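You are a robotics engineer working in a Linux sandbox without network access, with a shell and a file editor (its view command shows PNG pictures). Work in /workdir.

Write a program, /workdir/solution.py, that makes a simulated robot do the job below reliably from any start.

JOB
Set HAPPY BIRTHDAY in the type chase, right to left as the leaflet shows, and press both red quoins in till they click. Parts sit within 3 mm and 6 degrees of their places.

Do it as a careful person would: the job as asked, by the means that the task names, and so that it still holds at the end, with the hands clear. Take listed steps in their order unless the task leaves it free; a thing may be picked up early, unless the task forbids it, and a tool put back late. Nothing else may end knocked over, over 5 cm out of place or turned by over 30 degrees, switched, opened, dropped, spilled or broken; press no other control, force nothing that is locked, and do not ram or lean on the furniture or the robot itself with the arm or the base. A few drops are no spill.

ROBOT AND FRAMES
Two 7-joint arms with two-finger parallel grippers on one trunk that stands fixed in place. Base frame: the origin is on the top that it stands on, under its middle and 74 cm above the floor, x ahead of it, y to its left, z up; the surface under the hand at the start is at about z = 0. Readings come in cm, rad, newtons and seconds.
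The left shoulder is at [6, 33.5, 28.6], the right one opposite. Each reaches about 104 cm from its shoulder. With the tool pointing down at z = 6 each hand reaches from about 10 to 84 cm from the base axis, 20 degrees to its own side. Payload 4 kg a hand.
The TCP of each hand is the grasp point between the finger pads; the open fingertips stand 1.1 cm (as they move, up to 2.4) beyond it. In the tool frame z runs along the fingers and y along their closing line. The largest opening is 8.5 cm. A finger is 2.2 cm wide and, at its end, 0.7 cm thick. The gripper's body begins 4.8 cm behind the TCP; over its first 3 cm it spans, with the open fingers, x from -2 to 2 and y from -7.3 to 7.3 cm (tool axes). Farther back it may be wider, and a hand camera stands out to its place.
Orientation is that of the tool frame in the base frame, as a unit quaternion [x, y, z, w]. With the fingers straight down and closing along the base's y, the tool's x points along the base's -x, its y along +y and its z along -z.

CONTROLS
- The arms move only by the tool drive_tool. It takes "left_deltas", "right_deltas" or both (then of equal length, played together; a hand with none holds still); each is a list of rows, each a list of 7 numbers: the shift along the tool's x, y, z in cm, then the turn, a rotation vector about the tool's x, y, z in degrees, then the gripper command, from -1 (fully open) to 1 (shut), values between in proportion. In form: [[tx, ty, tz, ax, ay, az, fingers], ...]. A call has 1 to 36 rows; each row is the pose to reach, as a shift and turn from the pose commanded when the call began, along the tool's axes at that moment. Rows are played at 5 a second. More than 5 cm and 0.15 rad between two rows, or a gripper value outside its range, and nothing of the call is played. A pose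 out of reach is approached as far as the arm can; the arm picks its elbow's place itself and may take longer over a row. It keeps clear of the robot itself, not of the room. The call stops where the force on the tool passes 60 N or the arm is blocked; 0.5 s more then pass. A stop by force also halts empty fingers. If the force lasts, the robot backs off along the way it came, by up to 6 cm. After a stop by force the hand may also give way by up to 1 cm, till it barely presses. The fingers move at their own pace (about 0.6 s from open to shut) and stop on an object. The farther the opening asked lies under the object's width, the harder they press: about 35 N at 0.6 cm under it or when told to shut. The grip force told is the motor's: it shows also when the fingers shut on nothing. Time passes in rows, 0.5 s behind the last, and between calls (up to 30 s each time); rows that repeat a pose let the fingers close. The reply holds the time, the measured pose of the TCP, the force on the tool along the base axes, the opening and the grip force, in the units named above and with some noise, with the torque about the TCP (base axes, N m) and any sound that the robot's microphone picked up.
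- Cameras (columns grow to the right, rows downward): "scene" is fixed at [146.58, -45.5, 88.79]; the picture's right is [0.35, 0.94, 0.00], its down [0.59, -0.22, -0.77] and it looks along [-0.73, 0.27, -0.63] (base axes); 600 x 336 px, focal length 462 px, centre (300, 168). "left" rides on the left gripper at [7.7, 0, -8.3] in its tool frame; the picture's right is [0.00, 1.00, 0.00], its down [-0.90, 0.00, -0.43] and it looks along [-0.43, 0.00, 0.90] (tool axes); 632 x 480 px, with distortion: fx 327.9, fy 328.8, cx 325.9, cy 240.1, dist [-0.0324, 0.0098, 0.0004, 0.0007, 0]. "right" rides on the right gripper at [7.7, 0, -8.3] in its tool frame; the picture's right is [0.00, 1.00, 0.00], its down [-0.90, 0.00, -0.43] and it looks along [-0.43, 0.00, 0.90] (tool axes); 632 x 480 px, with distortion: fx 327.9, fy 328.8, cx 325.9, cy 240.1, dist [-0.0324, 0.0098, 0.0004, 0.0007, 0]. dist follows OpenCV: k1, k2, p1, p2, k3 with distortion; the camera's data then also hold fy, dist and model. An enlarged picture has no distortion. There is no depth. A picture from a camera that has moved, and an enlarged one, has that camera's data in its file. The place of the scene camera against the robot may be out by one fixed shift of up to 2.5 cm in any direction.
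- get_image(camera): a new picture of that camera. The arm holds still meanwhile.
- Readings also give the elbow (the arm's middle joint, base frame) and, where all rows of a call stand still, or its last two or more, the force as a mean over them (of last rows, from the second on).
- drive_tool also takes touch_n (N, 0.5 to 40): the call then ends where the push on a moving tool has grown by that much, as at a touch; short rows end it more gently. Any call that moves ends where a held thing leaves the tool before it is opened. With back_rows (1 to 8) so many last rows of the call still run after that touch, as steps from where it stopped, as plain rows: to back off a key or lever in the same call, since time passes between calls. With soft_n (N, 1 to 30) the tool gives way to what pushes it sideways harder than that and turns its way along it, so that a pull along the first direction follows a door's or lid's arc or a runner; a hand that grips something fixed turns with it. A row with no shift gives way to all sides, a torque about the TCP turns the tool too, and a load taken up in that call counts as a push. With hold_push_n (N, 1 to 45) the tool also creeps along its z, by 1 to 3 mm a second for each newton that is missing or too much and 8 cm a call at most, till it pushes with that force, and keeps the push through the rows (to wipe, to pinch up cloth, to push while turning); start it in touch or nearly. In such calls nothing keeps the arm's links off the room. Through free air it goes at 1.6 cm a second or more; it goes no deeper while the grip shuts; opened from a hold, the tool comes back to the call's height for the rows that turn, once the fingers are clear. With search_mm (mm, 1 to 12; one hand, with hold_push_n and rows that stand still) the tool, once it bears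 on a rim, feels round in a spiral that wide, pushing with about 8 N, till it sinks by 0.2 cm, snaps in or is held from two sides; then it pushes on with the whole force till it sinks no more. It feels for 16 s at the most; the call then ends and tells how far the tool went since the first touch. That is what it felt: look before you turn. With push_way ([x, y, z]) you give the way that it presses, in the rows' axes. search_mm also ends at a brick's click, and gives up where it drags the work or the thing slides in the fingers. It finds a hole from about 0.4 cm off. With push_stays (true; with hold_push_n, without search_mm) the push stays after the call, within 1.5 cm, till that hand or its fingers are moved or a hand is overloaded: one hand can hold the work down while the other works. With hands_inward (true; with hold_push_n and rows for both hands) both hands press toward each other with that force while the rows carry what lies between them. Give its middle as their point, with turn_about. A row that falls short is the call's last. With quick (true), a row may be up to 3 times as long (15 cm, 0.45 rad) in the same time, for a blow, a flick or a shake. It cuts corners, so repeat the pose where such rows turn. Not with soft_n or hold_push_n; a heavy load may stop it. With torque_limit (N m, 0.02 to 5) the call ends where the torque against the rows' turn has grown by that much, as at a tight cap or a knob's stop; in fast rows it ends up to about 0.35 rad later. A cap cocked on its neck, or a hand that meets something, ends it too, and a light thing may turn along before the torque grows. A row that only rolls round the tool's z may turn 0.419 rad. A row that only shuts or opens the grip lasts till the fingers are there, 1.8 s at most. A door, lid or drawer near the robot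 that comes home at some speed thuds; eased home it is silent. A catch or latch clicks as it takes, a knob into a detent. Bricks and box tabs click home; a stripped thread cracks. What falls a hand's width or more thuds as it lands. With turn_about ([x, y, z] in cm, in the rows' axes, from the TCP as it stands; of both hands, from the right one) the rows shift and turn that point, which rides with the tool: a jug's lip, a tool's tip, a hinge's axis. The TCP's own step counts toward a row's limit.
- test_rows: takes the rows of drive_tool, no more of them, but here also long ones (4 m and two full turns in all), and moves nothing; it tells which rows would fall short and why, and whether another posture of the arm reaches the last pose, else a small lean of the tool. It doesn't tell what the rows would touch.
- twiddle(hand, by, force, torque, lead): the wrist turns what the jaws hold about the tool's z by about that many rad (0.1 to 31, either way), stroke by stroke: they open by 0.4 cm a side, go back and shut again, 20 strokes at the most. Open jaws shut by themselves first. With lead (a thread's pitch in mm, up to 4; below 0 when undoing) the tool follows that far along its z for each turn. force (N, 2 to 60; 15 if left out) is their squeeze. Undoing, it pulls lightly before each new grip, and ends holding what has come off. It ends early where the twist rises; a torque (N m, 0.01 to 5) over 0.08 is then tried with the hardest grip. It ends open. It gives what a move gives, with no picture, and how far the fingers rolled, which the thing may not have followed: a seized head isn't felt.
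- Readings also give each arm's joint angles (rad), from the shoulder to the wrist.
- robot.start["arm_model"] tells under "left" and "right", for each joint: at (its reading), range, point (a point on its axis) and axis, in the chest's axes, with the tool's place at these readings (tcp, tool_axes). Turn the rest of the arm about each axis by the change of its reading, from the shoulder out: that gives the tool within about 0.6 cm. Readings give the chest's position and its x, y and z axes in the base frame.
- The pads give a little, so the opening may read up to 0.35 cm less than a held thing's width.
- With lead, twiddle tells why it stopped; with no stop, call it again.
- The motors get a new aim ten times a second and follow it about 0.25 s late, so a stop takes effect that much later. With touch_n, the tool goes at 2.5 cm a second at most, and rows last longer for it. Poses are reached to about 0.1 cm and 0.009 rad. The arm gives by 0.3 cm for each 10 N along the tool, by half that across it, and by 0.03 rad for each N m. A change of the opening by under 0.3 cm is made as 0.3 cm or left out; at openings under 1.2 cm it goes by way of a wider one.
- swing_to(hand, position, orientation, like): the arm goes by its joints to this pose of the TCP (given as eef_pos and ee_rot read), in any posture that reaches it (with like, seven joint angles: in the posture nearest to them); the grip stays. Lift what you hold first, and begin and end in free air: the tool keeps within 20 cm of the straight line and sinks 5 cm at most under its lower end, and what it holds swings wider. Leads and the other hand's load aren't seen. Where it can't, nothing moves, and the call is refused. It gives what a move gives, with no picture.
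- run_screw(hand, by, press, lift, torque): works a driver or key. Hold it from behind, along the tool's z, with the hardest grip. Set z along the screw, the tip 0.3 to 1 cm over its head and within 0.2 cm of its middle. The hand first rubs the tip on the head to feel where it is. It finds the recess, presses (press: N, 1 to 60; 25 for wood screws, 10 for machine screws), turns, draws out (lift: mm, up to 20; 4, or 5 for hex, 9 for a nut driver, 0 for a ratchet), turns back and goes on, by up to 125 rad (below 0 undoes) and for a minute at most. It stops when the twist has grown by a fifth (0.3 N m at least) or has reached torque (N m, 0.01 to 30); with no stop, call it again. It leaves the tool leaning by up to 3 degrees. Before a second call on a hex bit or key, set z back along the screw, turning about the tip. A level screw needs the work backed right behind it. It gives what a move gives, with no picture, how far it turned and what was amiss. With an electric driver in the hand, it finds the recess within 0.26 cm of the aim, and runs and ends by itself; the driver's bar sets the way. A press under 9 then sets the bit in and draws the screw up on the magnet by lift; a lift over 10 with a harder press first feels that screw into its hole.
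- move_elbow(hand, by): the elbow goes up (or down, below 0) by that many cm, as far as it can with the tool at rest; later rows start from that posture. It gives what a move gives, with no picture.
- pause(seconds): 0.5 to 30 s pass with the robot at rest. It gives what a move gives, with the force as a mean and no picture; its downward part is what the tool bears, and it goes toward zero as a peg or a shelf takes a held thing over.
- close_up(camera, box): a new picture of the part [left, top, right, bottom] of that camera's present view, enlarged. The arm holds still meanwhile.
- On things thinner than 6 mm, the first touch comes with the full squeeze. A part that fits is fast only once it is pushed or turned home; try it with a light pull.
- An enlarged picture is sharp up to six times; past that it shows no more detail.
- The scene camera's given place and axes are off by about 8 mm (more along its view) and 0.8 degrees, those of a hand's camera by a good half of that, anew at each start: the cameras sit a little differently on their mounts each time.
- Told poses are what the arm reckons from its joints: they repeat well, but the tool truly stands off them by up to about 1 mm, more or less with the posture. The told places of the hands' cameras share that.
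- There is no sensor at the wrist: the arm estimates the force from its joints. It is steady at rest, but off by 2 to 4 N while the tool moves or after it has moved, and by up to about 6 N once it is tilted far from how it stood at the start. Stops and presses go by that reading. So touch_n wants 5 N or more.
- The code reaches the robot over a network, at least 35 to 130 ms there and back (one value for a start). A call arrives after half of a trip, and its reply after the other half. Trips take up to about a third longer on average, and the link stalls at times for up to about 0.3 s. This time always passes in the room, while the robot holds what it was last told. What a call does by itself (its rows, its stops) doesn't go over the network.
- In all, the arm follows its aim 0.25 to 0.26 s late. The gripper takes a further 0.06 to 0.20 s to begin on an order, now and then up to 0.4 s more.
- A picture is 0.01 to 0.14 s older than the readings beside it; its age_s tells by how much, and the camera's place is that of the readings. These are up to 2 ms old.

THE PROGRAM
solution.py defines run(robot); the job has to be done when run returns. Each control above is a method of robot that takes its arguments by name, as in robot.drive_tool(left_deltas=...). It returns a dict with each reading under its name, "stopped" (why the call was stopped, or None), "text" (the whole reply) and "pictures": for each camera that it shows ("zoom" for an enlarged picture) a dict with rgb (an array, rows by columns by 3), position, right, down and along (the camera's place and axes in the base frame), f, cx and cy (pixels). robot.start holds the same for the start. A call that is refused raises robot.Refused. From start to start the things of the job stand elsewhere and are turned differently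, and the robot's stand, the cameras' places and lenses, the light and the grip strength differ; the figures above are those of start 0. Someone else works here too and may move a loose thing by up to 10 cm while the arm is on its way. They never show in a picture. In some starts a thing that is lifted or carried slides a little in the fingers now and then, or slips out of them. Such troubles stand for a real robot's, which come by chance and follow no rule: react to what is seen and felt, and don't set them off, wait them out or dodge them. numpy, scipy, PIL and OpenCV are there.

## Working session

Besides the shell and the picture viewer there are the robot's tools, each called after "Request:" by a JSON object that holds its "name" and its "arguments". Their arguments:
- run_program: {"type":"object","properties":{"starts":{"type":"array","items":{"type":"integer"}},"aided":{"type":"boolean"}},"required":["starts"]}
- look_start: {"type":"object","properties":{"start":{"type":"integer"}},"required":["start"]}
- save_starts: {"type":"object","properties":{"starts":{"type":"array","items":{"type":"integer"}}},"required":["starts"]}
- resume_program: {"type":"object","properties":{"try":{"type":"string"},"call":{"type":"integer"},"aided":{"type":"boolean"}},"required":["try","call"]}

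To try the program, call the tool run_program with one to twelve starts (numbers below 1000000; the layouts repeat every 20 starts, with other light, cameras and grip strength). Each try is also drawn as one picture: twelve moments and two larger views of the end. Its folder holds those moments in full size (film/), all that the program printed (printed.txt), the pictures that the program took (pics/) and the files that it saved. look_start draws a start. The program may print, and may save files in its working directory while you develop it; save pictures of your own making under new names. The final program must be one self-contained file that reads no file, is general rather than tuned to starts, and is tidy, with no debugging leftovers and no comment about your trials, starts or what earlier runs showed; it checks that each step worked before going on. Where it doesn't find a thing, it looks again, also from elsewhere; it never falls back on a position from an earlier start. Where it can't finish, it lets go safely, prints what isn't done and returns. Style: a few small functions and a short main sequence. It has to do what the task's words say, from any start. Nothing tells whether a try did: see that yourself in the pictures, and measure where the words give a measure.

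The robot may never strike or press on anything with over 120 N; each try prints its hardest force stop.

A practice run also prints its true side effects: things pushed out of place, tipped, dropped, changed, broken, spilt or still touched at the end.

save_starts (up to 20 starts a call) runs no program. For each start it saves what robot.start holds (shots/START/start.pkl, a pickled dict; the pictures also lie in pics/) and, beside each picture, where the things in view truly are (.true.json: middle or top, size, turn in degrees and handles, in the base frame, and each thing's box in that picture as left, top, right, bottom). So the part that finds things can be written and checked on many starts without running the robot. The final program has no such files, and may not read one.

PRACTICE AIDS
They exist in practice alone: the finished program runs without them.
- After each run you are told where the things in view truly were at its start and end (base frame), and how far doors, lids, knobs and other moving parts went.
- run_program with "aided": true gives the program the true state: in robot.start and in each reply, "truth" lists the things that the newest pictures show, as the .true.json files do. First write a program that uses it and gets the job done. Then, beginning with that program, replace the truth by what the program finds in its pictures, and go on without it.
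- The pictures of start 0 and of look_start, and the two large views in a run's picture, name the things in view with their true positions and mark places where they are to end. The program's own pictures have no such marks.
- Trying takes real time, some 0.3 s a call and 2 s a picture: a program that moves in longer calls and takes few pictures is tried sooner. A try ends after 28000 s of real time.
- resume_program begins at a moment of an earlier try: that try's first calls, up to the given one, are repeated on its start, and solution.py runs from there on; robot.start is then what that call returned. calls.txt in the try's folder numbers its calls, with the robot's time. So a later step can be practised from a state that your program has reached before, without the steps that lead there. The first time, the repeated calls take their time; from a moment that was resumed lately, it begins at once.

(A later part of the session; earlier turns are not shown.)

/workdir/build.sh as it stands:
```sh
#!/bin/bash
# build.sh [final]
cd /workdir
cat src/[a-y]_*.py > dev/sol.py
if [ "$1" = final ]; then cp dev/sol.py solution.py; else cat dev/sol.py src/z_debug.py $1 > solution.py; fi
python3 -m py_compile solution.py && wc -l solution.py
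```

Request:
{"name": "resume_program", "arguments": {"try": "027_start155", "call": 760, "aided": true}}

```text
start 155: the program ran to its end; ended at 1502 s after 174 calls; force stops 0; side effects: none; picture: runs/029_start155/film.png
truly, at the start (base frame, cm): wooden letter h block middle [46.9, -23.0, 1.2], turned -98.0 degrees; wooden letter a block middle [85.6, -12.3, 1.2], turned 158.0 degrees; wooden letter p block middle [34.2, -0.3, 1.2], turned 39.0 degrees; wooden letter p block middle [50.2, 7.0, 1.2], turned -142.0 degrees; wooden letter y block middle [75.5, 14.2, 1.2], turned 50.0 degrees; wooden letter b block middle [49.5, -13.8, 1.2], turned -36.0 degrees; wooden letter i block middle [54.6, -19.9, 1.2], turned 174.0 degrees; wooden letter r block middle [67.9, 7.3, 1.2], turned 66.0 degrees; wooden letter t block middle [31.5, -18.8, 1.2], turned -148.0 degrees; wooden letter h block middle [73.8, -4.1, 1.2], turned 73.0 degrees; wooden letter d block middle [55.6, 3.3, 1.2], turned 38.0 degrees; wooden letter a block middle [21.6, 12.8, 1.2], turned -9.0 degrees; wooden letter y block middle [27.3, -0.8, 1.2], turned 178.0 degrees; red quoin middle [73.1, 1.2, 1.0], turned -26.0 degrees; red quoin middle [81.9, -19.8, 1.0], turned -31.0 degrees; type leaflet middle [51.3, 23.3, 13.3], turned 0.0 degrees
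truly, at the end (base frame, cm): wooden letter h block middle [62.1, -17.5, 1.2], turned -26.0 degrees; wooden letter a block middle [57.8, -3.2, 2.0], turned 0.0 degrees; wooden letter p block middle [55.9, -3.2, 2.0], turned 0.0 degrees; wooden letter p block middle [54.3, -3.2, 2.0], turned 0.0 degrees; wooden letter y block middle [52.5, -3.2, 2.0], turned 0.0 degrees; wooden letter b block middle [62.2, -8.8, 2.0], turned 0.0 degrees; wooden letter i block middle [60.8, -8.8, 2.0], turned 180.0 degrees; wooden letter r block middle [61.1, -13.8, 0.9], turned -149.0 degrees; wooden letter t block middle [31.5, -18.8, 1.2], turned -148.0 degrees; wooden letter h block middle [59.7, -3.2, 2.0], turned 0.0 degrees; wooden letter d block middle [55.6, 3.3, 1.2], turned 38.0 degrees; wooden letter a block middle [21.6, 12.8, 1.2], turned -9.0 degrees; wooden letter y block middle [40.0, -4.3, 1.2], turned -111.0 degrees; red quoin middle [36.0, -12.2, 1.0], turned 141.0 degrees; red quoin middle [50.4, -3.2, 1.8], turned -180.0 degrees; type leaflet middle [51.3, 23.3, 13.3], turned 0.0 degrees
[  21 1229.8   680] TROUBLE the part couldn't be gripped and lifted [59.11 -8.9   4.3 ]
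[  58 1279.7   721] TROUBLE the part couldn't be gripped and lifted [58.05 -8.88  4.34]
[ 174 1502.0   869] END [6, 2]
```

```bash
cd /workdir && cp -r src old/src_030 && ./build.sh final && python3 dev/lint.py; grep -n "#" solution.py; grep -n -i "truth\|debug\|print\|open(" solution.py
```

```text
1308 solution.py
22:# ---------------------------------------------------------------- the things of the job
35:# Middle lines of each letter's strokes as it prints, as x, y, x, y, ... in mm.
71:# ---------------------------------------------------------------- plane geometry
111:# ---------------------------------------------------------------- pictures
171:# ---------------------------------------------------------------- reading blocks
354:# ---------------------------------------------------------------- finding the chase and the leaflet
466:# ---------------------------------------------------------------- the arms
604:# ---------------------------------------------------------------- what is known of the table
683:# ---------------------------------------------------------------- getting about
754:# ---------------------------------------------------------------- looking
900:# ---------------------------------------------------------------- taking parts
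902:# twist: the tool's yaw against the block's; shift: along the fingers' width; play: what the opening has to spare.
1057:# ---------------------------------------------------------------- putting right what lies astray
1155:# ---------------------------------------------------------------- setting parts
1157:# Nudges along and across a slot, in the order in which they are tried.
1246:# ---------------------------------------------------------------- the job
35:# Middle lines of each letter's strokes as it prints, as x, y, x, y, ... in mm.
293:def footprint(view, chase, outline):
318:    things = [footprint(view, chase, outline) for outline in outlines if cv2.contourArea(np.float32(outline)) > 1.2]
1307:        print(f"Not done ({trouble}). Still to set:", *names[len(scene.set_parts()):])
```

Request:
{"name": "run_program", "arguments": {"starts": [200,201,202,203,204,205,206,207,208,209], "aided": false}}

```text
start 200: the program ran to its end; ended at 813 s after 556 calls; force stops 0; side effects: none; picture: runs/030_start200/film.png
truly, at the start (base frame, cm): wooden letter h block middle [53.7, -17.4, 1.2], turned 104.0 degrees; wooden letter a block middle [60.6, -16.0, 1.2], turned 124.0 degrees; wooden letter p block middle [64.0, 5.0, 1.2], turned 53.0 degrees; wooden letter p block middle [50.2, 5.9, 1.2], turned -25.0 degrees; wooden letter y block middle [77.7, 8.6, 1.2], turned 82.0 degrees; wooden letter b block middle [79.6, -13.1, 1.2], turned -168.0 degrees; wooden letter i block middle [35.6, -16.0, 1.2], turned 114.0 degrees; wooden letter r block middle [92.4, -6.4, 1.2], turned -128.0 degrees; wooden letter t block middle [41.2, -23.3, 1.2], turned -17.0 degrees; wooden letter h block middle [57.0, 10.3, 1.2], turned -163.0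 degrees; wooden letter d block middle [17.3, -1.0, 1.2], turned -176.0 degrees; wooden letter a block middle [41.9, -3.1, 1.2], turned -6.0 degrees; wooden letter y block middle [29.2, 8.5, 1.2], turned 34.0 degrees; red quoin middle [71.9, 1.3, 1.0], turned -169.0 degrees; red quoin middle [77.8, -30.4, 1.0], turned -63.0 degrees; type leaflet middle [55.7, 25.5, 13.3], turned 4.0 degrees
truly, at the end (base frame, cm): wooden letter h block middle [59.7, -3.2, 2.0], turned 0.0 degrees; wooden letter a block middle [52.1, -8.8, 2.0], turned 0.0 degrees; wooden letter p block middle [55.9, -3.2, 2.0], turned 0.0 degrees; wooden letter p block middle [54.3, -3.2, 2.0], turned 0.0 degrees; wooden letter y block middle [50.1, -8.8, 2.0], turned 0.0 degrees; wooden letter b block middle [62.2, -8.8, 2.0], turned 0.0 degrees; wooden letter i block middle [60.8, -8.8, 2.0], turned 0.0 degrees; wooden letter r block middle [59.4, -8.8, 2.0], turned 0.0 degrees; wooden letter t block middle [57.7, -8.8, 2.0], turned 0.0 degrees; wooden letter h block middle [55.9, -8.8, 2.0], turned 0.0 degrees; wooden letter d block middle [54.0, -8.8, 2.0], turned 0.0 degrees; wooden letter a block middle [57.8, -3.2, 2.0], turned 0.0 degrees; wooden letter y block middle [52.5, -3.2, 2.0], turned 0.0 degrees; red quoin middle [50.4, -3.2, 1.8], turned 180.0 degrees; red quoin middle [47.9, -8.8, 1.8], turned 180.0 degrees; type leaflet middle [55.7, 25.5, 13.3], turned 4.0 degrees

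start 201: the program ran to its end; ended at 736 s after 491 calls; force stops 0; side effects: none; picture: runs/030_start201/film.png
truly, at the start (base frame, cm): wooden letter h block middle [52.3, 6.9, 1.2], turned 109.0 degrees; wooden letter a block middle [83.9, -1.0, 1.2], turned -59.0 degrees; wooden letter p block middle [28.3, 16.6, 1.2], turned 29.0 degrees; wooden letter p block middle [26.8, 8.3, 1.2], turned 175.0 degrees; wooden letter y block middle [65.5, 4.1, 1.2], turned -1.0 degrees; wooden letter b block middle [79.6, -18.2, 1.2], turned 57.0 degrees; wooden letter i block middle [28.3, -17.5, 1.2], turned -103.0 degrees; wooden letter r block middle [82.7, 5.9, 1.2], turned -55.0 degrees; wooden letter t block middle [38.5, 2.3, 1.2], turned -120.0 degrees; wooden letter h block middle [67.2, -15.0, 1.2], turned 74.0 degrees; wooden letter d block middle [30.4, -3.2, 1.2], turned -103.0 degrees; wooden letter a block middle [59.0, 9.0, 1.2], turned -90.0 degrees; wooden letter y block middle [34.9, -8.8, 1.2], turned -123.0 degrees; red quoin middle [55.4, -29.3, 1.0], turned 138.0 degrees; red quoin middle [73.4, -16.2, 1.0], turned 130.0 degrees; type leaflet middle [54.3, 25.6, 13.3], turned 12.0 degrees
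truly, at the end (base frame, cm): wooden letter h block middle [59.7, -3.2, 2.0], turned 0.0 degrees; wooden letter a block middle [52.0, -8.8, 2.0], turned 0.0 degrees; wooden letter p block middle [54.3, -3.2, 2.0], turned 0.0 degrees; wooden letter p block middle [55.9, -3.2, 2.0], turned 0.0 degrees; wooden letter y block middle [50.0, -8.8, 2.0], turned 0.0 degrees; wooden letter b block middle [62.2, -8.8, 2.0], turned 0.0 degrees; wooden letter i block middle [60.8, -8.8, 2.0], turned 0.0 degrees; wooden letter r block middle [59.4, -8.8, 2.0], turned 0.0 degrees; wooden letter t block middle [57.7, -8.8, 2.0], turned 0.0 degrees; wooden letter h block middle [55.9, -8.8, 2.0], turned 0.0 degrees; wooden letter d block middle [54.0, -8.8, 2.0], turned 0.0 degrees; wooden letter a block middle [57.8, -3.2, 2.0], turned 0.0 degrees; wooden letter y block middle [52.5, -3.2, 2.0], turned 0.0 degrees; red quoin middle [50.4, -3.2, 1.8], turned -180.0 degrees; red quoin middle [47.9, -8.8, 1.8], turned 0.0 degrees; type leaflet middle [54.3, 25.6, 13.3], turned 12.0 degrees

start 202: the program ran to its end; ended at 27 s after 21 calls; force stops 0; side effects: none; picture: runs/030_start202/film.png
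truly, at the start (base frame, cm): wooden letter h block middle [58.9, 6.0, 1.2], turned 38.0 degrees; wooden letter a block middle [63.6, 6.5, 1.2], turned -143.0 degrees; wooden letter p block middle [16.6, -13.5, 1.2], turned -157.0 degrees; wooden letter p block middle [63.8, -14.0, 1.2], turned -152.0 degrees; wooden letter y block middle [87.9, 4.0, 1.2], turned 8.0 degrees; wooden letter b block middle [94.2, 1.0, 1.2], turned 67.0 degrees; wooden letter i block middle [48.3, 1.2, 1.2], turned 85.0 degrees; wooden letter r block middle [57.6, -26.4, 1.2], turned 46.0 degrees; wooden letter t block middle [45.6, -19.3, 1.2], turned 44.0 degrees; wooden letter h block middle [40.8, -7.9, 1.2], turned 177.0 degrees; wooden letter d block middle [31.9, -10.9, 1.2], turned -106.0 degrees; wooden letter a block middle [45.9, -24.3, 1.2], turned 155.0 degrees; wooden letter y block middle [25.1, 0.0, 1.2], turned 147.0 degrees; red quoin middle [80.7, -4.7, 1.0], turned -165.0 degrees; red quoin middle [77.1, -14.4, 1.0], turned 148.0 degrees; type leaflet middle [62.2, 23.8, 13.3], turned -13.0 degrees
truly, at the end (base frame, cm): wooden letter h block middle [58.9, 6.0, 1.2], turned 38.0 degrees; wooden letter a block middle [63.6, 6.5, 1.2], turned -143.0 degrees; wooden letter p block middle [16.6, -13.5, 1.2], turned -157.0 degrees; wooden letter p block middle [63.8, -14.0, 1.2], turned -152.0 degrees; wooden letter y block middle [87.9, 4.0, 1.2], turned 8.0 degrees; wooden letter b block middle [94.2, 1.0, 1.2], turned 67.0 degrees; wooden letter i block middle [48.3, 1.2, 1.2], turned 85.0 degrees; wooden letter r block middle [57.6, -26.4, 1.2], turned 46.0 degrees; wooden letter t block middle [45.6, -19.3, 1.2], turned 44.0 degrees; wooden letter h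 block middle [40.8, -7.9, 1.2], turned 177.0 degrees; wooden letter d block middle [31.9, -10.9, 1.2], turned -106.0 degrees; wooden letter a block middle [45.9, -24.3, 1.2], turned 155.0 degrees; wooden letter y block middle [25.1, 0.0, 1.2], turned 147.0 degrees; red quoin middle [80.7, -4.7, 1.0], turned -165.0 degrees; red quoin middle [77.1, -14.4, 1.0], turned 148.0 degrees; type leaflet middle [62.2, 23.8, 13.3], turned -13.0 degrees
Not done (the chase wasn't found). Still to set: H A P P Y quoin B I R T H D A Y quoin

start 203: the program ran to its end; ended at 599 s after 417 calls; force stops 0; side effects: none; picture: runs/030_start203/film.png
truly, at the start (base frame, cm): wooden letter h block middle [58.4, -18.9, 1.2], turned 74.0 degrees; wooden letter a block middle [75.2, -0.3, 1.2], turned -93.0 degrees; wooden letter p block middle [14.7, -13.3, 1.2], turned -142.0 degrees; wooden letter p block middle [41.4, -21.4, 1.2], turned -140.0 degrees; wooden letter y block middle [85.2, 3.2, 1.2], turned 116.0 degrees; wooden letter b block middle [56.6, -24.4, 1.2], turned -168.0 degrees; wooden letter i block middle [30.0, -14.3, 1.2], turned 2.0 degrees; wooden letter r block middle [50.9, -16.1, 1.2], turned -115.0 degrees; wooden letter t block middle [65.1, 3.5, 1.2], turned 91.0 degrees; wooden letter h block middle [73.3, -23.7, 1.2], turned 47.0 degrees; wooden letter d block middle [56.7, 3.2, 1.2], turned 78.0 degrees; wooden letter a block middle [41.7, 1.9, 1.2], turned -158.0 degrees; wooden letter y block middle [40.1, -11.5, 1.2], turned 123.0 degrees; red quoin middle [71.7, 3.9, 1.0], turned -124.0 degrees; red quoin middle [76.4, 7.2, 1.0], turned 161.0 degrees; type leaflet middle [46.6, 18.0, 13.3], turned 1.0 degrees
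truly, at the end (base frame, cm): wooden letter h block middle [59.7, -3.2, 2.0], turned 0.0 degrees; wooden letter a block middle [52.1, -8.8, 2.0], turned 0.0 degrees; wooden letter p block middle [54.3, -3.2, 2.0], turned 0.0 degrees; wooden letter p block middle [55.9, -3.2, 2.0], turned 0.0 degrees; wooden letter y block middle [50.0, -8.8, 2.0], turned 0.0 degrees; wooden letter b block middle [62.2, -8.8, 2.0], turned 0.0 degrees; wooden letter i block middle [60.8, -8.8, 2.0], turned 0.0 degrees; wooden letter r block middle [59.4, -8.8, 2.0], turned 0.0 degrees; wooden letter t block middle [57.7, -8.8, 2.0], turned 0.0 degrees; wooden letter h block middle [55.9, -8.8, 2.0], turned 0.0 degrees; wooden letter d block middle [54.0, -8.8, 2.0], turned 0.0 degrees; wooden letter a block middle [57.8, -3.3, 2.0], turned 0.0 degrees; wooden letter y block middle [52.4, -3.2, 2.0], turned 0.0 degrees; red quoin middle [50.4, -3.2, 1.8], turned 180.0 degrees; red quoin middle [47.9, -8.8, 1.8], turned 180.0 degrees; type leaflet middle [46.6, 18.0, 13.3], turned 1.0 degrees

start 204: the program ran to its end; ended at 648 s after 426 calls; force stops 0; side effects: none; picture: runs/030_start204/film.png
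truly, at the start (base frame, cm): wooden letter h block middle [43.9, -16.0, 1.2], turned 46.0 degrees; wooden letter a block middle [39.7, -28.2, 1.2], turned 144.0 degrees; wooden letter p block middle [18.7, -14.4, 1.2], turned -128.0 degrees; wooden letter p block middle [34.1, 28.5, 1.2], turned -134.0 degrees; wooden letter y block middle [17.5, -9.7, 1.2], turned -136.0 degrees; wooden letter b block middle [34.7, -29.3, 1.2], turned 78.0 degrees; wooden letter i block middle [16.1, 27.3, 1.2], turned 161.0 degrees; wooden letter r block middle [8.6, -11.5, 1.2], turned -4.0 degrees; wooden letter t block middle [34.7, 11.3, 1.2], turned -41.0 degrees; wooden letter h block middle [20.7, -36.7, 1.2], turned -129.0 degrees; wooden letter d block middle [16.1, 16.3, 1.2], turned 143.0 degrees; wooden letter a block middle [11.0, 5.3, 1.2], turned -7.0 degrees; wooden letter y block middle [22.6, 12.2, 1.2], turned 27.0 degrees; red quoin middle [14.0, -16.2, 1.0], turned -109.0 degrees; red quoin middle [14.3, -28.9, 1.0], turned -109.0 degrees; type leaflet middle [59.7, -4.0, 13.3], turned -91.0 degrees
truly, at the end (base frame, cm): wooden letter h block middle [31.8, -14.7, 2.0], turned -90.0 degrees; wooden letter a block middle [26.2, -7.0, 2.0], turned -90.0 degrees; wooden letter p block middle [31.8, -9.3, 2.0], turned -90.0 degrees; wooden letter p block middle [31.8, -10.9, 2.0], turned -90.0 degrees; wooden letter y block middle [31.8, -7.5, 2.0], turned -90.0 degrees; wooden letter b block middle [26.2, -17.2, 2.0], turned -90.0 degrees; wooden letter i block middle [26.2, -15.8, 2.0], turned -90.0 degrees; wooden letter r block middle [26.2, -14.4, 2.0], turned -90.0 degrees; wooden letter t block middle [26.2, -12.7, 2.0], turned -90.0 degrees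; wooden letter h block middle [26.2, -10.9, 2.0], turned -90.0 degrees; wooden letter d block middle [26.2, -9.0, 2.0], turned -90.0 degrees; wooden letter a block middle [31.8, -12.8, 2.0], turned -90.0 degrees; wooden letter y block middle [26.2, -5.0, 2.0], turned -90.0 degrees; red quoin middle [31.8, -5.4, 1.8], turned 90.0 degrees; red quoin middle [26.2, -2.9, 1.8], turned -90.0 degrees

start 205: the program ran to its end; ended at 753 s after 471 calls; force stops 0; side effects: none; picture: runs/030_start205/film.png
truly, at the start (base frame, cm): wooden letter h block middle [22.9, 19.4, 1.2], turned -144.0 degrees; wooden letter a block middle [41.6, -3.7, 1.2], turned 11.0 degrees; wooden letter p block middle [34.4, 13.5, 1.2], turned 10.0 degrees; wooden letter p block middle [38.4, 27.8, 1.2], turned -164.0 degrees; wooden letter y block middle [15.7, -7.5, 1.2], turned -60.0 degrees; wooden letter b block middle [42.2, -19.0, 1.2], turned 128.0 degrees; wooden letter i block middle [33.8, 35.7, 1.2], turned 55.0 degrees; wooden letter r block middle [11.9, -18.4, 1.2], turned 12.0 degrees; wooden letter t block middle [28.4, 32.3, 1.2], turned 168.0 degrees; wooden letter h block middle [34.6, -21.8, 1.2], turned 126.0 degrees; wooden letter d block middle [25.6, 11.8, 1.2], turned 153.0 degrees; wooden letter a block middle [29.7, 25.2, 1.2], turned -110.0 degrees; wooden letter y block middle [36.1, 8.6, 1.2], turned -50.0 degrees; red quoin middle [27.8, -28.6, 1.0], turned 178.0 degrees; red quoin middle [23.3, -37.0, 1.0], turned -105.0 degrees; type leaflet middle [58.6, -6.1, 13.3], turned -86.0 degrees
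truly, at the end (base frame, cm): wooden letter h block middle [31.8, -9.7, 2.0], turned -90.0 degrees; wooden letter a block middle [26.2, -2.1, 2.0], turned -90.0 degrees; wooden letter p block middle [31.8, -5.9, 2.0], turned -90.0 degrees; wooden letter p block middle [31.8, -4.3, 2.0], turned -90.0 degrees; wooden letter y block middle [26.2, -0.1, 2.0], turned -90.0 degrees; wooden letter b block middle [26.2, -12.2, 2.0], turned -90.0 degrees; wooden letter i block middle [26.2, -10.9, 2.0], turned -90.0 degrees; wooden letter r block middle [26.2, -9.5, 2.0], turned -90.0 degrees; wooden letter t block middle [26.2, -7.7, 2.0], turned -90.0 degrees; wooden letter h block middle [26.2, -5.9, 2.0], turned -90.0 degrees; wooden letter d block middle [26.2, -4.0, 2.0], turned -90.0 degrees; wooden letter a block middle [31.8, -7.8, 2.0], turned -90.0 degrees; wooden letter y block middle [31.8, -2.5, 2.0], turned -90.0 degrees; red quoin middle [31.8, -0.4, 1.8], turned -90.0 degrees; red quoin middle [26.2, 2.1, 1.8], turned -90.0 degrees

start 206: the program ran to its end; ended at 598 s after 415 calls; force stops 0; side effects: none; picture: runs/030_start206/film.png
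truly, at the start (base frame, cm): wooden letter h block middle [26.9, -7.1, 1.2], turned -177.0 degrees; wooden letter a block middle [80.1, -5.9, 1.2], turned -12.0 degrees; wooden letter p block middle [66.9, 2.1, 1.2], turned 85.0 degrees; wooden letter p block middle [38.9, -3.9, 1.2], turned -179.0 degrees; wooden letter y block middle [37.2, 4.0, 1.2], turned -166.0 degrees; wooden letter b block middle [55.7, -21.1, 1.2], turned 129.0 degrees; wooden letter i block middle [36.9, -19.3, 1.2], turned -26.0 degrees; wooden letter r block middle [68.8, -6.1, 1.2], turned -177.0 degrees; wooden letter t block middle [48.2, -18.5, 1.2], turned 85.0 degrees; wooden letter h block middle [86.6, 4.3, 1.2], turned 133.0 degrees; wooden letter d block middle [20.9, 8.1, 1.2], turned -168.0 degrees; wooden letter a block middle [56.6, 6.8, 1.2], turned -38.0 degrees; wooden letter y block middle [50.6, 1.6, 1.2], turned -79.0 degrees; red quoin middle [72.5, 0.3, 1.0], turned 67.0 degrees; red quoin middle [71.8, -27.8, 1.0], turned -104.0 degrees; type leaflet middle [61.3, 24.0, 13.3], turned -12.0 degrees
truly, at the end (base frame, cm): wooden letter h block middle [59.7, -3.2, 2.0], turned 0.0 degrees; wooden letter a block middle [52.1, -8.8, 2.0], turned 0.0 degrees; wooden letter p block middle [54.3, -3.2, 2.0], turned 0.0 degrees; wooden letter p block middle [55.9, -3.2, 2.0], turned 0.0 degrees; wooden letter y block middle [52.5, -3.2, 2.0], turned 0.0 degrees; wooden letter b block middle [62.2, -8.8, 2.0], turned 0.0 degrees; wooden letter i block middle [60.8, -8.8, 2.0], turned 0.0 degrees; wooden letter r block middle [59.4, -8.8, 2.0], turned 0.0 degrees; wooden letter t block middle [57.7, -8.8, 2.0], turned 0.0 degrees; wooden letter h block middle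 [55.9, -8.8, 2.0], turned 0.0 degrees; wooden letter d block middle [54.0, -8.8, 2.0], turned 0.0 degrees; wooden letter a block middle [57.8, -3.2, 2.0], turned 0.0 degrees; wooden letter y block middle [50.1, -8.8, 2.0], turned 0.0 degrees; red quoin middle [50.4, -3.2, 1.8], turned -180.0 degrees; red quoin middle [47.9, -8.8, 1.8], turned 0.0 degrees; type leaflet middle [61.3, 24.0, 13.3], turned -12.0 degrees

start 207: the program ran to its end; ended at 639 s after 457 calls; force stops 0; side effects: none; picture: runs/030_start207/film.png
truly, at the start (base frame, cm): wooden letter h block middle [56.9, -26.5, 1.2], turned 96.0 degrees; wooden letter a block middle [66.2, 6.3, 1.2], turned 97.0 degrees; wooden letter p block middle [19.2, -4.5, 1.2], turned -176.0 degrees; wooden letter p block middle [59.4, 6.9, 1.2], turned 139.0 degrees; wooden letter y block middle [81.0, -6.7, 1.2], turned -28.0 degrees; wooden letter b block middle [66.7, 1.6, 1.2], turned -166.0 degrees; wooden letter i block middle [43.0, -7.1, 1.2], turned 157.0 degrees; wooden letter r block middle [77.4, 0.6, 1.2], turned -92.0 degrees; wooden letter t block middle [36.0, 2.9, 1.2], turned 83.0 degrees; wooden letter h block middle [86.6, -8.9, 1.2], turned -115.0 degrees; wooden letter d block middle [40.9, 0.6, 1.2], turned -31.0 degrees; wooden letter a block middle [52.8, 7.3, 1.2], turned -34.0 degrees; wooden letter y block middle [26.3, -7.0, 1.2], turned -161.0 degrees; red quoin middle [72.1, -4.7, 1.0], turned -26.0 degrees; red quoin middle [68.6, -27.6, 1.0], turned 130.0 degrees; type leaflet middle [58.7, 22.2, 13.3], turned -2.0 degrees
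truly, at the end (base frame, cm): wooden letter h block middle [59.7, -3.2, 2.0], turned 0.0 degrees; wooden letter a block middle [52.0, -8.8, 2.0], turned 0.0 degrees; wooden letter p block middle [55.9, -3.2, 2.0], turned 0.0 degrees; wooden letter p block middle [54.3, -3.2, 2.0], turned 0.0 degrees; wooden letter y block middle [50.0, -8.8, 2.0], turned 0.0 degrees; wooden letter b block middle [62.2, -8.8, 2.0], turned 0.0 degrees; wooden letter i block middle [60.8, -8.8, 2.0], turned 180.0 degrees; wooden letter r block middle [59.4, -8.8, 2.0], turned 0.0 degrees; wooden letter t block middle [57.7, -8.8, 2.0], turned 0.0 degrees; wooden letter h block middle [55.9, -8.8, 2.0], turned 0.0 degrees; wooden letter d block middle [54.0, -8.8, 2.0], turned 0.0 degrees; wooden letter a block middle [57.8, -3.2, 2.0], turned 0.0 degrees; wooden letter y block middle [52.5, -3.2, 2.0], turned 0.0 degrees; red quoin middle [47.9, -8.8, 1.8], turned 180.0 degrees; red quoin middle [50.4, -3.2, 1.8], turned 180.0 degrees; type leaflet middle [58.7, 22.2, 13.3], turned -2.0 degrees

start 208: the program ran to its end; ended at 794 s after 498 calls; force stops 0; side effects: none; picture: runs/030_start208/film.png
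truly, at the start (base frame, cm): wooden letter h block middle [30.8, -1.9, 1.2], turned 137.0 degrees; wooden letter a block middle [73.4, 0.4, 1.2], turned -116.0 degrees; wooden letter p block middle [35.3, -11.6, 1.2], turned -86.0 degrees; wooden letter p block middle [45.1, 7.2, 1.2], turned 65.0 degrees; wooden letter y block middle [69.4, 6.3, 1.2], turned 179.0 degrees; wooden letter b block middle [78.2, -13.4, 1.2], turned 58.0 degrees; wooden letter i block middle [47.0, -19.7, 1.2], turned -23.0 degrees; wooden letter r block middle [90.4, -5.0, 1.2], turned 173.0 degrees; wooden letter t block middle [29.1, 2.7, 1.2], turned 70.0 degrees; wooden letter h block middle [59.6, 4.6, 1.2], turned 92.0 degrees; wooden letter d block middle [55.2, 8.4, 1.2], turned 96.0 degrees; wooden letter a block middle [20.3, 1.3, 1.2], turned -74.0 degrees; wooden letter y block middle [31.8, 16.8, 1.2], turned -105.0 degrees; red quoin middle [55.5, -15.7, 1.0], turned 89.0 degrees; red quoin middle [77.9, -5.8, 1.0], turned -80.0 degrees; type leaflet middle [58.7, 23.0, 13.3], turned -3.0 degrees
truly, at the end (base frame, cm): wooden letter h block middle [59.7, -3.2, 2.0], turned 0.0 degrees; wooden letter a block middle [57.8, -3.2, 2.0], turned 0.0 degrees; wooden letter p block middle [55.9, -3.2, 2.0], turned 0.0 degrees; wooden letter p block middle [54.3, -3.2, 2.0], turned 0.0 degrees; wooden letter y block middle [52.5, -3.2, 2.0], turned 0.0 degrees; wooden letter b block middle [62.2, -8.8, 2.0], turned 0.0 degrees; wooden letter i block middle [60.8, -8.8, 2.0], turned 0.0 degrees; wooden letter r block middle [59.4, -8.8, 2.0], turned 0.0 degrees; wooden letter t block middle [57.7, -8.8, 2.0], turned 0.0 degrees; wooden letter h block middle [55.9,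 -8.8, 2.0], turned 0.0 degrees; wooden letter d block middle [54.0, -8.8, 2.0], turned 0.0 degrees; wooden letter a block middle [52.1, -8.8, 2.0], turned 0.0 degrees; wooden letter y block middle [50.1, -8.8, 2.0], turned 0.0 degrees; red quoin middle [50.4, -3.2, 1.8], turned -180.0 degrees; red quoin middle [47.9, -8.8, 1.8], turned 180.0 degrees; type leaflet middle [58.7, 23.0, 13.3], turned -3.0 degrees

start 209: the program ran to its end; ended at 652 s after 425 calls; force stops 0; side effects: none; picture: runs/030_start209/film.png
truly, at the start (base frame, cm): wooden letter h block middle [39.3, -8.9, 1.2], turned -18.0 degrees; wooden letter a block middle [40.6, -17.7, 1.2], turned -18.0 degrees; wooden letter p block middle [57.8, -22.8, 1.2], turned 49.0 degrees; wooden letter p block middle [52.0, -21.4, 1.2], turned 162.0 degrees; wooden letter y block middle [39.9, -0.5, 1.2], turned 132.0 degrees; wooden letter b block middle [71.9, 2.5, 1.2], turned -161.0 degrees; wooden letter i block middle [18.5, -14.2, 1.2], turned 109.0 degrees; wooden letter r block middle [86.1, -5.9, 1.2], turned 16.0 degrees; wooden letter t block middle [22.8, -0.5, 1.2], turned -62.0 degrees; wooden letter h block middle [87.8, -21.7, 1.2], turned -109.0 degrees; wooden letter d block middle [34.7, -10.3, 1.2], turned 125.0 degrees; wooden letter a block middle [34.4, 2.4, 1.2], turned -85.0 degrees; wooden letter y block middle [32.6, -16.9, 1.2], turned -29.0 degrees; red quoin middle [63.9, -15.0, 1.0], turned -71.0 degrees; red quoin middle [79.6, -1.9, 1.0], turned 144.0 degrees; type leaflet middle [42.8, 21.1, 13.3], turned 7.0 degrees
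truly, at the end (base frame, cm): wooden letter h block middle [59.7, -3.2, 2.0], turned 0.0 degrees; wooden letter a block middle [57.8, -3.2, 2.0], turned 0.0 degrees; wooden letter p block middle [54.3, -3.2, 2.0], turned 0.0 degrees; wooden letter p block middle [55.9, -3.2, 2.0], turned 0.0 degrees; wooden letter y block middle [50.0, -8.8, 2.0], turned 1.0 degrees; wooden letter b block middle [62.2, -8.9, 2.0], turned 0.0 degrees; wooden letter i block middle [60.8, -8.8, 2.0], turned 0.0 degrees; wooden letter r block middle [59.4, -8.8, 2.0], turned 0.0 degrees; wooden letter t block middle [57.7, -8.8, 2.0], turned 0.0 degrees; wooden letter h block middle [55.9, -8.8, 2.0], turned 0.0 degrees; wooden letter d block middle [54.0, -8.8, 2.0], turned 0.0 degrees; wooden letter a block middle [52.1, -8.8, 2.0], turned 0.0 degrees; wooden letter y block middle [52.4, -3.2, 2.0], turned 0.0 degrees; red quoin middle [50.4, -3.2, 1.8], turned 0.0 degrees; red quoin middle [47.9, -8.8, 1.8], turned 0.0 degrees; type leaflet middle [42.8, 21.1, 13.3], turned 7.0 degrees
```

```bash
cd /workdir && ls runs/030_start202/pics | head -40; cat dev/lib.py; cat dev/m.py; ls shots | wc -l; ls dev
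```

```text
000_left.json
000_left.png
000_right.json
000_right.png
000_scene.json
000_scene.png
006_right.json
006_right.png
008_left.json
008_left.png
011_right.json
011_right.png
013_left.json
013_left.png
016_right.json
016_right.png
018_left.json
018_left.png
020_right.json
020_right.png
023_left.json
023_left.png
import pickle,time,sys,json,glob
exec(''.join(open('/workdir/src/'+f).read() for f in('a_head.py','b_view.py','c_find.py')))
np.set_printoptions(precision=3,suppress=True,linewidth=160)
def load(path):
    j=json.load(open(path+'.json')); j={k:(np.array(v) if isinstance(v,list) else v) for k,v in j.items()}
    j['rgb']=cv2.imread(path+'.png')[...,::-1].copy()
    return j
def overlay(view,part,k=8,half=45,size=None):
    w,d,h=size or (WIDTHS[part.name],DEPTH,HEIGHT)
    c=view.pixels(part.pose[:2],part.base+1).astype(int)
    im=cv2.copyMakeBorder(view.picture['rgb'][...,::-1],half,half,half,half,0)[c[1]:c[1]+2*half,c[0]:c[0]+2*half]
    im=cv2.resize(im,None,fx=k,fy=k,interpolation=cv2.INTER_CUBIC)
    cs=to_world(part.pose,np.array([[-1,-1],[1,-1],[1,1],[-1,1]])*[w/2,d/2])
    P=[(view.pixels(cs,part.base+z)-c+half)*k for z in(0,h)]
    for p in P:
        for q in p: cv2.circle(im,tuple(np.int32(q)),3,(255,255,0),-1)
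    cv2.polylines(im,[np.int32(P[1])],True,(255,255,0),1)
    return im
import cv2,numpy as np,sys
# montage: m.py out cols scale files...
out,cols,sc=sys.argv[1],int(sys.argv[2]),float(sys.argv[3]);fs=sys.argv[4:]
ims=[]
for f in fs:
    im=cv2.imread(f); c=np.zeros((480,632,3),np.uint8); k=min(632/im.shape[1],480/im.shape[0]); im=cv2.resize(im,None,fx=k,fy=k); c[:im.shape[0],:im.shape[1]]=im[:480,:632]
    c=cv2.resize(c,None,fx=sc,fy=sc,interpolation=cv2.INTER_AREA if sc<1 else cv2.INTER_CUBIC)
    cv2.putText(c,f.split('/')[-1][:-4],(4,14),0,.5,(0,255,255),1);ims.append(c)
while len(ims)%cols: ims.append(np.zeros_like(ims[0]))
cv2.imwrite('/workdir/view/'+out+'.png',np.vstack([np.hstack(ims[i:i+cols]) for i in range(0,len(ims),cols)]))
20
ba.py
base.py
blocks0.pkl
cal0.pkl
chase0.pkl
col.py
cover.py
drop.py
e1.py
e2.py
e3.py
e4.py
e5.py
e6.py
e7.py
e8.py
feas.py
glyph.py
ik.py
ins.py
ins2.py
lay.py
lf.py
lg
lib.py
lint.py
m.py
mkresume.py
mont.py
qsets.pkl
qsets.py
quoin.py
sides.py
slips.py
sol.py
st.py
strays.py
sub.py
t1.py
t10.py
t2.py
t3.py
t4.py
t5.py
t6.py
t7.py
t8.py
t9.py
t_find.py
t_q.py
t_read.py
tab.py
where.py
x1.py
z.py
```

```bash
cd /workdir && python3 dev/m.py s202 4 0.55 runs/030_start202/pics/*.png && cat dev/col.py | head -40
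```

```text
import pickle,numpy as np,cv2,sys
def balance(rgb):
    px=cv2.resize(rgb,None,fx=.125,fy=.125,interpolation=cv2.INTER_AREA).reshape(-1,3).astype(float)
    green=(px[:,1]-np.maximum(px[:,0],px[:,2]))/(px.sum(1)+150)
    return np.median(px[green>np.percentile(green,95)*.55],0)
ims=[]
for s in map(int,sys.argv[1:]):
    d=pickle.load(open(f'/workdir/shots/{s}/start.pkl','rb'))
    for n in('left','right'):
        rgb=d['pictures'][n]['rgb'];t=balance(rgb);c=cv2.GaussianBlur(rgb.astype(np.float32),(0,0),.8)/t
        r,g,b=c.transpose(2,0,1)
        table=(np.abs(r-b)<.15*g)&((r+b)<2.2*g)&(g>.35)
        o=np.dstack([np.clip((r-b)*400,0,255),table*120,np.clip((b-g)*800,0,255)]).astype(np.uint8)
        ims.append(cv2.resize(o,None,fx=.6,fy=.6,interpolation=cv2.INTER_AREA));print(s,n,t)
cv2.imwrite('/workdir/view/a.png',np.vstack([np.hstack(ims[i:i+5]) for i in range(0,len(ims),5)])[...,::-1])
```

View /workdir/view/s202.png

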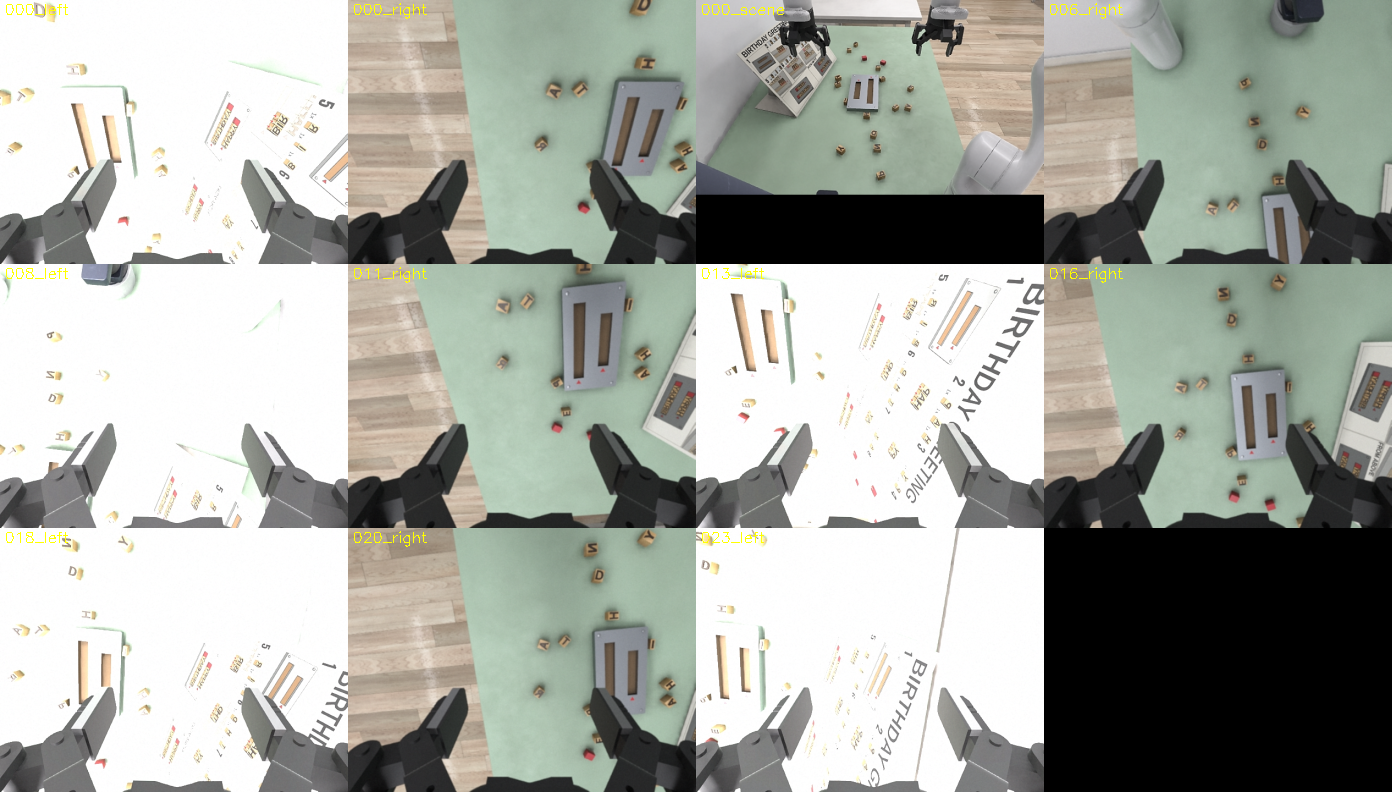

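Request:
{"name": "save_starts", "arguments": {"starts": [1000,1001,1002,1003,1004,1005,1006,1007,1008,1009,1010,1011,1012,1013,1014,1015,1016,1017,1018,1019]}}

```text
shots/1000: start.pkl, pics/000_scene.true.json, pics/000_right.true.json, pics/000_left.true.json
shots/1001: start.pkl, pics/000_scene.true.json, pics/000_right.true.json, pics/000_left.true.json
shots/1002: start.pkl, pics/000_scene.true.json, pics/000_right.true.json, pics/000_left.true.json
shots/1003: start.pkl, pics/000_scene.true.json, pics/000_right.true.json, pics/000_left.true.json
shots/1004: start.pkl, pics/000_scene.true.json, pics/000_right.true.json, pics/000_left.true.json
shots/1005: start.pkl, pics/000_scene.true.json, pics/000_right.true.json, pics/000_left.true.json
shots/1006: start.pkl, pics/000_scene.true.json, pics/000_right.true.json, pics/000_left.true.json
shots/1007: start.pkl, pics/000_scene.true.json, pics/000_right.true.json, pics/000_left.true.json
shots/1008: start.pkl, pics/000_scene.true.json, pics/000_right.true.json, pics/000_left.true.json
shots/1009: start.pkl, pics/000_scene.true.json, pics/000_right.true.json, pics/000_left.true.json
shots/1010: start.pkl, pics/000_scene.true.json, pics/000_right.true.json, pics/000_left.true.json
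shots/1011: start.pkl, pics/000_scene.true.json, pics/000_right.true.json, pics/000_left.true.json
shots/1012: start.pkl, pics/000_scene.true.json, pics/000_right.true.json, pics/000_left.true.json
shots/1013: start.pkl, pics/000_scene.true.json, pics/000_right.true.json, pics/000_left.true.json
shots/1014: start.pkl, pics/000_scene.true.json, pics/000_right.true.json, pics/000_left.true.json
shots/1015: start.pkl, pics/000_scene.true.json, pics/000_right.true.json, pics/000_left.true.json
shots/1016: start.pkl, pics/000_scene.true.json, pics/000_right.true.json, pics/000_left.true.json
shots/1017: start.pkl, pics/000_scene.true.json, pics/000_right.true.json, pics/000_left.true.json
shots/1018: start.pkl, pics/000_scene.true.json, pics/000_right.true.json, pics/000_left.true.json
shots/1019: start.pkl, pics/000_scene.true.json, pics/000_right.true.json, pics/000_left.true.json
```

```bash
cd /workdir; cat runs/030_start202/pics/000_left.json; echo; cat > dev/expo.py <<'E'
import glob,cv2,numpy as np,sys
def stat(f):
    im=cv2.imread(f)[...,::-1]; top=im[:300]
    return (top.min(-1)>=250).mean(), (top.max(-1)>=253).mean(), np.median(top.reshape(-1,3),0)
seen=set()
for d in sorted(glob.glob('runs/*_start*')):
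    s=int(d.split('start')[1])
    if s in seen or not glob.glob(d+'/pics/000_left.png'): continue
    seen.add(s)
    print(s,*[f"{c} white {a:.2f} clip {b:.2f} med {m}" for c in('left','right','scene') for a,b,m in [stat(f'{d}/pics/000_{c}.png')]])
E
python3 dev/expo.py
```

```text
{"position": [36.98, 10.83, 34.61], "right": [-0.0002, 1.0, 0.0008], "down": [0.903, -0.0001, 0.4296], "along": [0.4296, 0.0008, -0.903], "f": 327.9, "cx": 325.9, "cy": 240.1, "fy": 328.8, "dist": [-0.0324, 0.0098, 0.0004, 0.0007, 0], "model": "radial", "age_s": 0.029}
8 left white 0.00 clip 0.00 med [178. 186. 165.] right white 0.00 clip 0.00 med [187. 195. 166.] scene white 0.00 clip 0.00 med [157. 163. 144.]
0 left white 0.00 clip 0.00 med [148. 156. 136.] right white 0.00 clip 0.00 med [155. 165. 136.] scene white 0.00 clip 0.00 med [157. 166. 140.]
20 left white 0.00 clip 0.00 med [144. 143. 122.] right white 0.00 clip 0.00 med [177. 181. 154.] scene white 0.00 clip 0.00 med [164. 163. 141.]
4 left white 0.00 clip 0.00 med [140. 156. 133.] right white 0.00 clip 0.00 med [160. 175. 155.] scene white 0.01 clip 0.03 med [158. 174. 153.]
1 left white 0.00 clip 0.04 med [185. 201. 173.] right white 0.00 clip 0.00 med [170. 177. 149.] scene white 0.00 clip 0.00 med [162. 169. 151.]
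11 left white 0.00 clip 0.00 med [146. 153. 129.] right white 0.00 clip 0.00 med [168. 177. 147.] scene white 0.01 clip 0.01 med [158. 169. 147.]
16 left white 0.00 clip 0.00 med [161. 178. 144.] right white 0.00 clip 0.00 med [149. 165. 140.] scene white 0.00 clip 0.00 med [120. 120.  98.]
19 left white 0.00 clip 0.00 med [150. 162. 140.] right white 0.00 clip 0.00 med [156. 166. 145.] scene white 0.01 clip 0.03 med [171. 181. 160.]
2 left white 0.00 clip 0.00 med [179. 186. 153.] right white 0.00 clip 0.00 med [185. 185. 158.] scene white 0.00 clip 0.04 med [170. 173. 148.]
3 left white 0.00 clip 0.00 med [149. 169. 156.] right white 0.00 clip 0.00 med [183. 205. 180.] scene white 0.00 clip 0.00 med [178. 194. 180.]
5 left white 0.00 clip 0.00 med [133. 152. 137.] right white 0.00 clip 0.00 med [136. 157. 136.] scene white 0.00 clip 0.00 med [159. 168. 168.]
9 left white 0.00 clip 0.00 med [146. 160. 141.] right white 0.00 clip 0.00 med [181. 195. 169.] scene white 0.00 clip 0.00 med [156. 164. 148.]
10 left white 0.00 clip 0.00 med [172. 181. 155.] right white 0.00 clip 0.00 med [180. 187. 157.] scene white 0.00 clip 0.00 med [163. 163. 142.]
12 left white 0.00 clip 0.00 med [149. 167. 147.] right white 0.00 clip 0.00 med [158. 165. 146.] scene white 0.00 clip 0.00 med [145. 158. 145.]
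13 left white 0.00 clip 0.00 med [168. 192. 166.] right white 0.00 clip 0.00 med [154. 176. 155.] scene white 0.01 clip 0.02 med [161. 182. 169.]
14 left white 0.00 clip 0.00 med [152. 157. 140.] right white 0.00 clip 0.00 med [152. 158. 137.] scene white 0.00 clip 0.01 med [171. 188. 174.]
15 left white 0.00 clip 0.00 med [162. 171. 140.] right white 0.00 clip 0.00 med [159. 158. 125.] scene white 0.00 clip 0.00 med [174. 183. 153.]
17 left white 0.00 clip 0.00 med [156. 175. 154.] right white 0.00 clip 0.00 med [174. 186. 162.] scene white 0.00 clip 0.00 med [169. 187. 171.]
6 left white 0.00 clip 0.00 med [145. 162. 142.] right white 0.00 clip 0.00 med [165. 169. 135.] scene white 0.00 clip 0.00 med [149. 151. 129.]
7 left white 0.00 clip 0.00 med [166. 173. 168.] right white 0.00 clip 0.00 med [164. 173. 154.] scene white 0.00 clip 0.00 med [152. 158. 152.]
18 left white 0.00 clip 0.00 med [116. 117. 107.] right white 0.00 clip 0.00 med [160. 169. 145.] scene white 0.00 clip 0.00 med [159. 163. 145.]
27 left white 0.00 clip 0.00 med [165. 175. 153.] right white 0.00 clip 0.00 med [134. 133. 113.] scene white 0.00 clip 0.00 med [156. 164. 149.]
100 left white 0.00 clip 0.00 med [168. 178. 151.] right white 0.00 clip 0.00 med [167. 176. 149.] scene white 0.00 clip 0.00 med [179. 188. 165.]
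104 left white 0.00 clip 0.00 med [161. 176. 148.] right white 0.00 clip 0.00 med [171. 187. 159.] scene white 0.00 clip 0.03 med [176. 180. 154.]
102 left white 0.00 clip 0.00 med [168. 182. 155.] right white 0.00 clip 0.00 med [149. 150. 125.] scene white 0.00 clip 0.04 med [187. 183. 160.]
111 left white 0.00 clip 0.00 med [135. 153. 141.] right white 0.00 clip 0.00 med [159. 178. 160.] scene white 0.00 clip 0.00 med [144. 161. 157.]
119 left white 0.00 clip 0.00 med [175. 179. 145.] right white 0.00 clip 0.00 med [151. 154. 131.] scene white 0.00 clip 0.00 med [150. 152. 128.]
124 left white 0.00 clip 0.00 med [135. 154. 136.] right white 0.00 clip 0.00 med [148. 165. 144.] scene white 0.00 clip 0.00 med [141. 143. 126.]
125 left white 0.00 clip 0.00 med [174. 181. 149.] right white 0.00 clip 0.00 med [179. 189. 154.] scene white 0.00 clip 0.04 med [171. 176. 145.]
126 left white 0.00 clip 0.00 med [162. 174. 157.] right white 0.00 clip 0.00 med [173. 184. 162.] scene white 0.00 clip 0.01 med [178. 196. 178.]
127 left white 0.00 clip 0.00 med [135. 141. 123.] right white 0.00 clip 0.00 med [169. 176. 151.] scene white 0.00 clip 0.00 med [153. 155. 140.]
128 left white 0.00 clip 0.00 med [124. 128. 113.] right white 0.00 clip 0.00 med [169. 179. 154.] scene white 0.00 clip 0.00 med [167. 181. 156.]
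129 left white 0.00 clip 0.00 med [171. 179. 145.] right white 0.00 clip 0.00 med [134. 138. 113.] scene white 0.00 clip 0.00 med [183. 187. 159.]
133 left white 0.00 clip 0.00 med [170. 186. 162.] right white 0.00 clip 0.00 med [133. 164. 150.] scene white 0.00 clip 0.00 med [148. 156. 136.]
134 left white 0.00 clip 0.00 med [165. 176. 147.] right white 0.00 clip 0.00 med [153. 166. 142.] scene white 0.00 clip 0.01 med [172. 179. 157.]
135 left white 0.00 clip 0.00 med [161. 173. 168.] right white 0.00 clip 0.00 med [148. 162. 153.] scene white 0.00 clip 0.00 med [174. 181. 164.]
136 left white 0.00 clip 0.00 med [134. 147. 123.] right white 0.00 clip 0.00 med [160. 172. 149.] scene white 0.00 clip 0.02 med [156. 163. 140.]
140 left white 0.00 clip 0.00 med [168. 181. 154.] right white 0.00 clip 0.00 med [157. 161. 133.] scene white 0.00 clip 0.00 med [175. 171. 142.]
141 left white 0.00 clip 0.00 med [159. 164. 142.] right white 0.00 clip 0.00 med [152. 161. 142.] scene white 0.00 clip 0.00 med [145. 155. 142.]
142 left white 0.00 clip 0.00 med [150. 169. 151.] right white 0.00 clip 0.00 med [169. 197. 178.] scene white 0.01 clip 0.01 med [170. 178. 164.]
143 left white 0.00 clip 0.00 med [173. 191. 172.] right white 0.00 clip 0.00 med [176. 189. 168.] scene white 0.00 clip 0.00 med [165. 173. 153.]
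150 left white 0.00 clip 0.00 med [136. 143. 114.] right white 0.00 clip 0.00 med [181. 177. 140.] scene white 0.00 clip 0.01 med [188. 189. 160.]
151 left white 0.00 clip 0.00 med [139. 153. 131.] right white 0.00 clip 0.00 med [162. 173. 143.] scene white 0.00 clip 0.06 med [183. 185. 157.]
152 left white 0.00 clip 0.00 med [153. 175. 150.] right white 0.00 clip 0.00 med [147. 154. 130.] scene white 0.00 clip 0.00 med [162. 161. 137.]
157 left white 0.00 clip 0.00 med [156. 167. 148.] right white 0.00 clip 0.00 med [166. 170. 144.] scene white 0.00 clip 0.00 med [151. 163. 148.]
158 left white 0.00 clip 0.00 med [159. 162. 139.] right white 0.00 clip 0.00 med [171. 173. 140.] scene white 0.00 clip 0.00 med [150. 158. 139.]
159 left white 0.00 clip 0.00 med [158. 170. 147.] right white 0.00 clip 0.03 med [193. 207. 185.] scene white 0.00 clip 0.00 med [150. 158. 143.]
144 left white 0.00 clip 0.00 med [166. 180. 158.] right white 0.00 clip 0.00 med [170. 182. 153.] scene white 0.00 clip 0.00 med [161. 170. 153.]
145 left white 0.00 clip 0.00 med [149. 156. 129.] right white 0.00 clip 0.01 med [170. 194. 172.] scene white 0.00 clip 0.00 med [156. 159. 139.]
149 left white 0.00 clip 0.00 med [174. 186. 160.] right white 0.00 clip 0.00 med [154. 155. 124.] scene white 0.00 clip 0.00 med [187. 182. 143.]
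155 left white 0.00 clip 0.00 med [178. 186. 151.] right white 0.00 clip 0.00 med [162. 160. 126.] scene white 0.00 clip 0.00 med [156. 157. 128.]
156 left white 0.00 clip 0.00 med [156. 180. 157.] right white 0.00 clip 0.00 med [157. 171. 146.] scene white 0.20 clip 0.47 med [243. 247. 211.]
179 left white 0.00 clip 0.00 med [182. 194. 166.] right white 0.00 clip 0.00 med [150. 163. 149.] scene white 0.01 clip 0.02 med [178. 184. 161.]
200 left white 0.00 clip 0.00 med [168. 182. 169.] right white 0.00 clip 0.00 med [161. 178. 162.] scene white 0.00 clip 0.00 med [156. 172. 160.]
201 left white 0.00 clip 0.00 med [152. 167. 149.] right white 0.00 clip 0.00 med [196. 208. 183.] scene white 0.00 clip 0.00 med [161. 172. 165.]
202 left white 0.89 clip 0.91 med [255. 255. 255.] right white 0.00 clip 0.00 med [163. 178. 161.] scene white 0.00 clip 0.00 med [163. 170. 155.]
203 left white 0.00 clip 0.00 med [136. 143. 123.] right white 0.00 clip 0.00 med [165. 165. 139.] scene white 0.00 clip 0.00 med [155. 153. 134.]
204 left white 0.00 clip 0.00 med [153. 173. 150.] right white 0.00 clip 0.00 med [142. 163. 143.] scene white 0.00 clip 0.00 med [154. 155. 130.]
205 left white 0.00 clip 0.00 med [158. 173. 150.] right white 0.00 clip 0.00 med [155. 174. 154.] scene white 0.00 clip 0.00 med [135. 158. 144.]
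206 left white 0.00 clip 0.00 med [140. 147. 126.] right white 0.00 clip 0.00 med [173. 179. 154.] scene white 0.00 clip 0.00 med [157. 168. 154.]
207 left white 0.00 clip 0.00 med [144. 166. 151.] right white 0.00 clip 0.00 med [159. 173. 147.] scene white 0.00 clip 0.00 med [169. 185. 167.]
208 left white 0.00 clip 0.05 med [193. 196. 169.] right white 0.00 clip 0.00 med [164. 170. 139.] scene white 0.00 clip 0.00 med [182. 183. 156.]
209 left white 0.00 clip 0.00 med [174. 185. 161.] right white 0.00 clip 0.00 med [165. 171. 151.] scene white 0.00 clip 0.00 med [170. 169. 146.]
```

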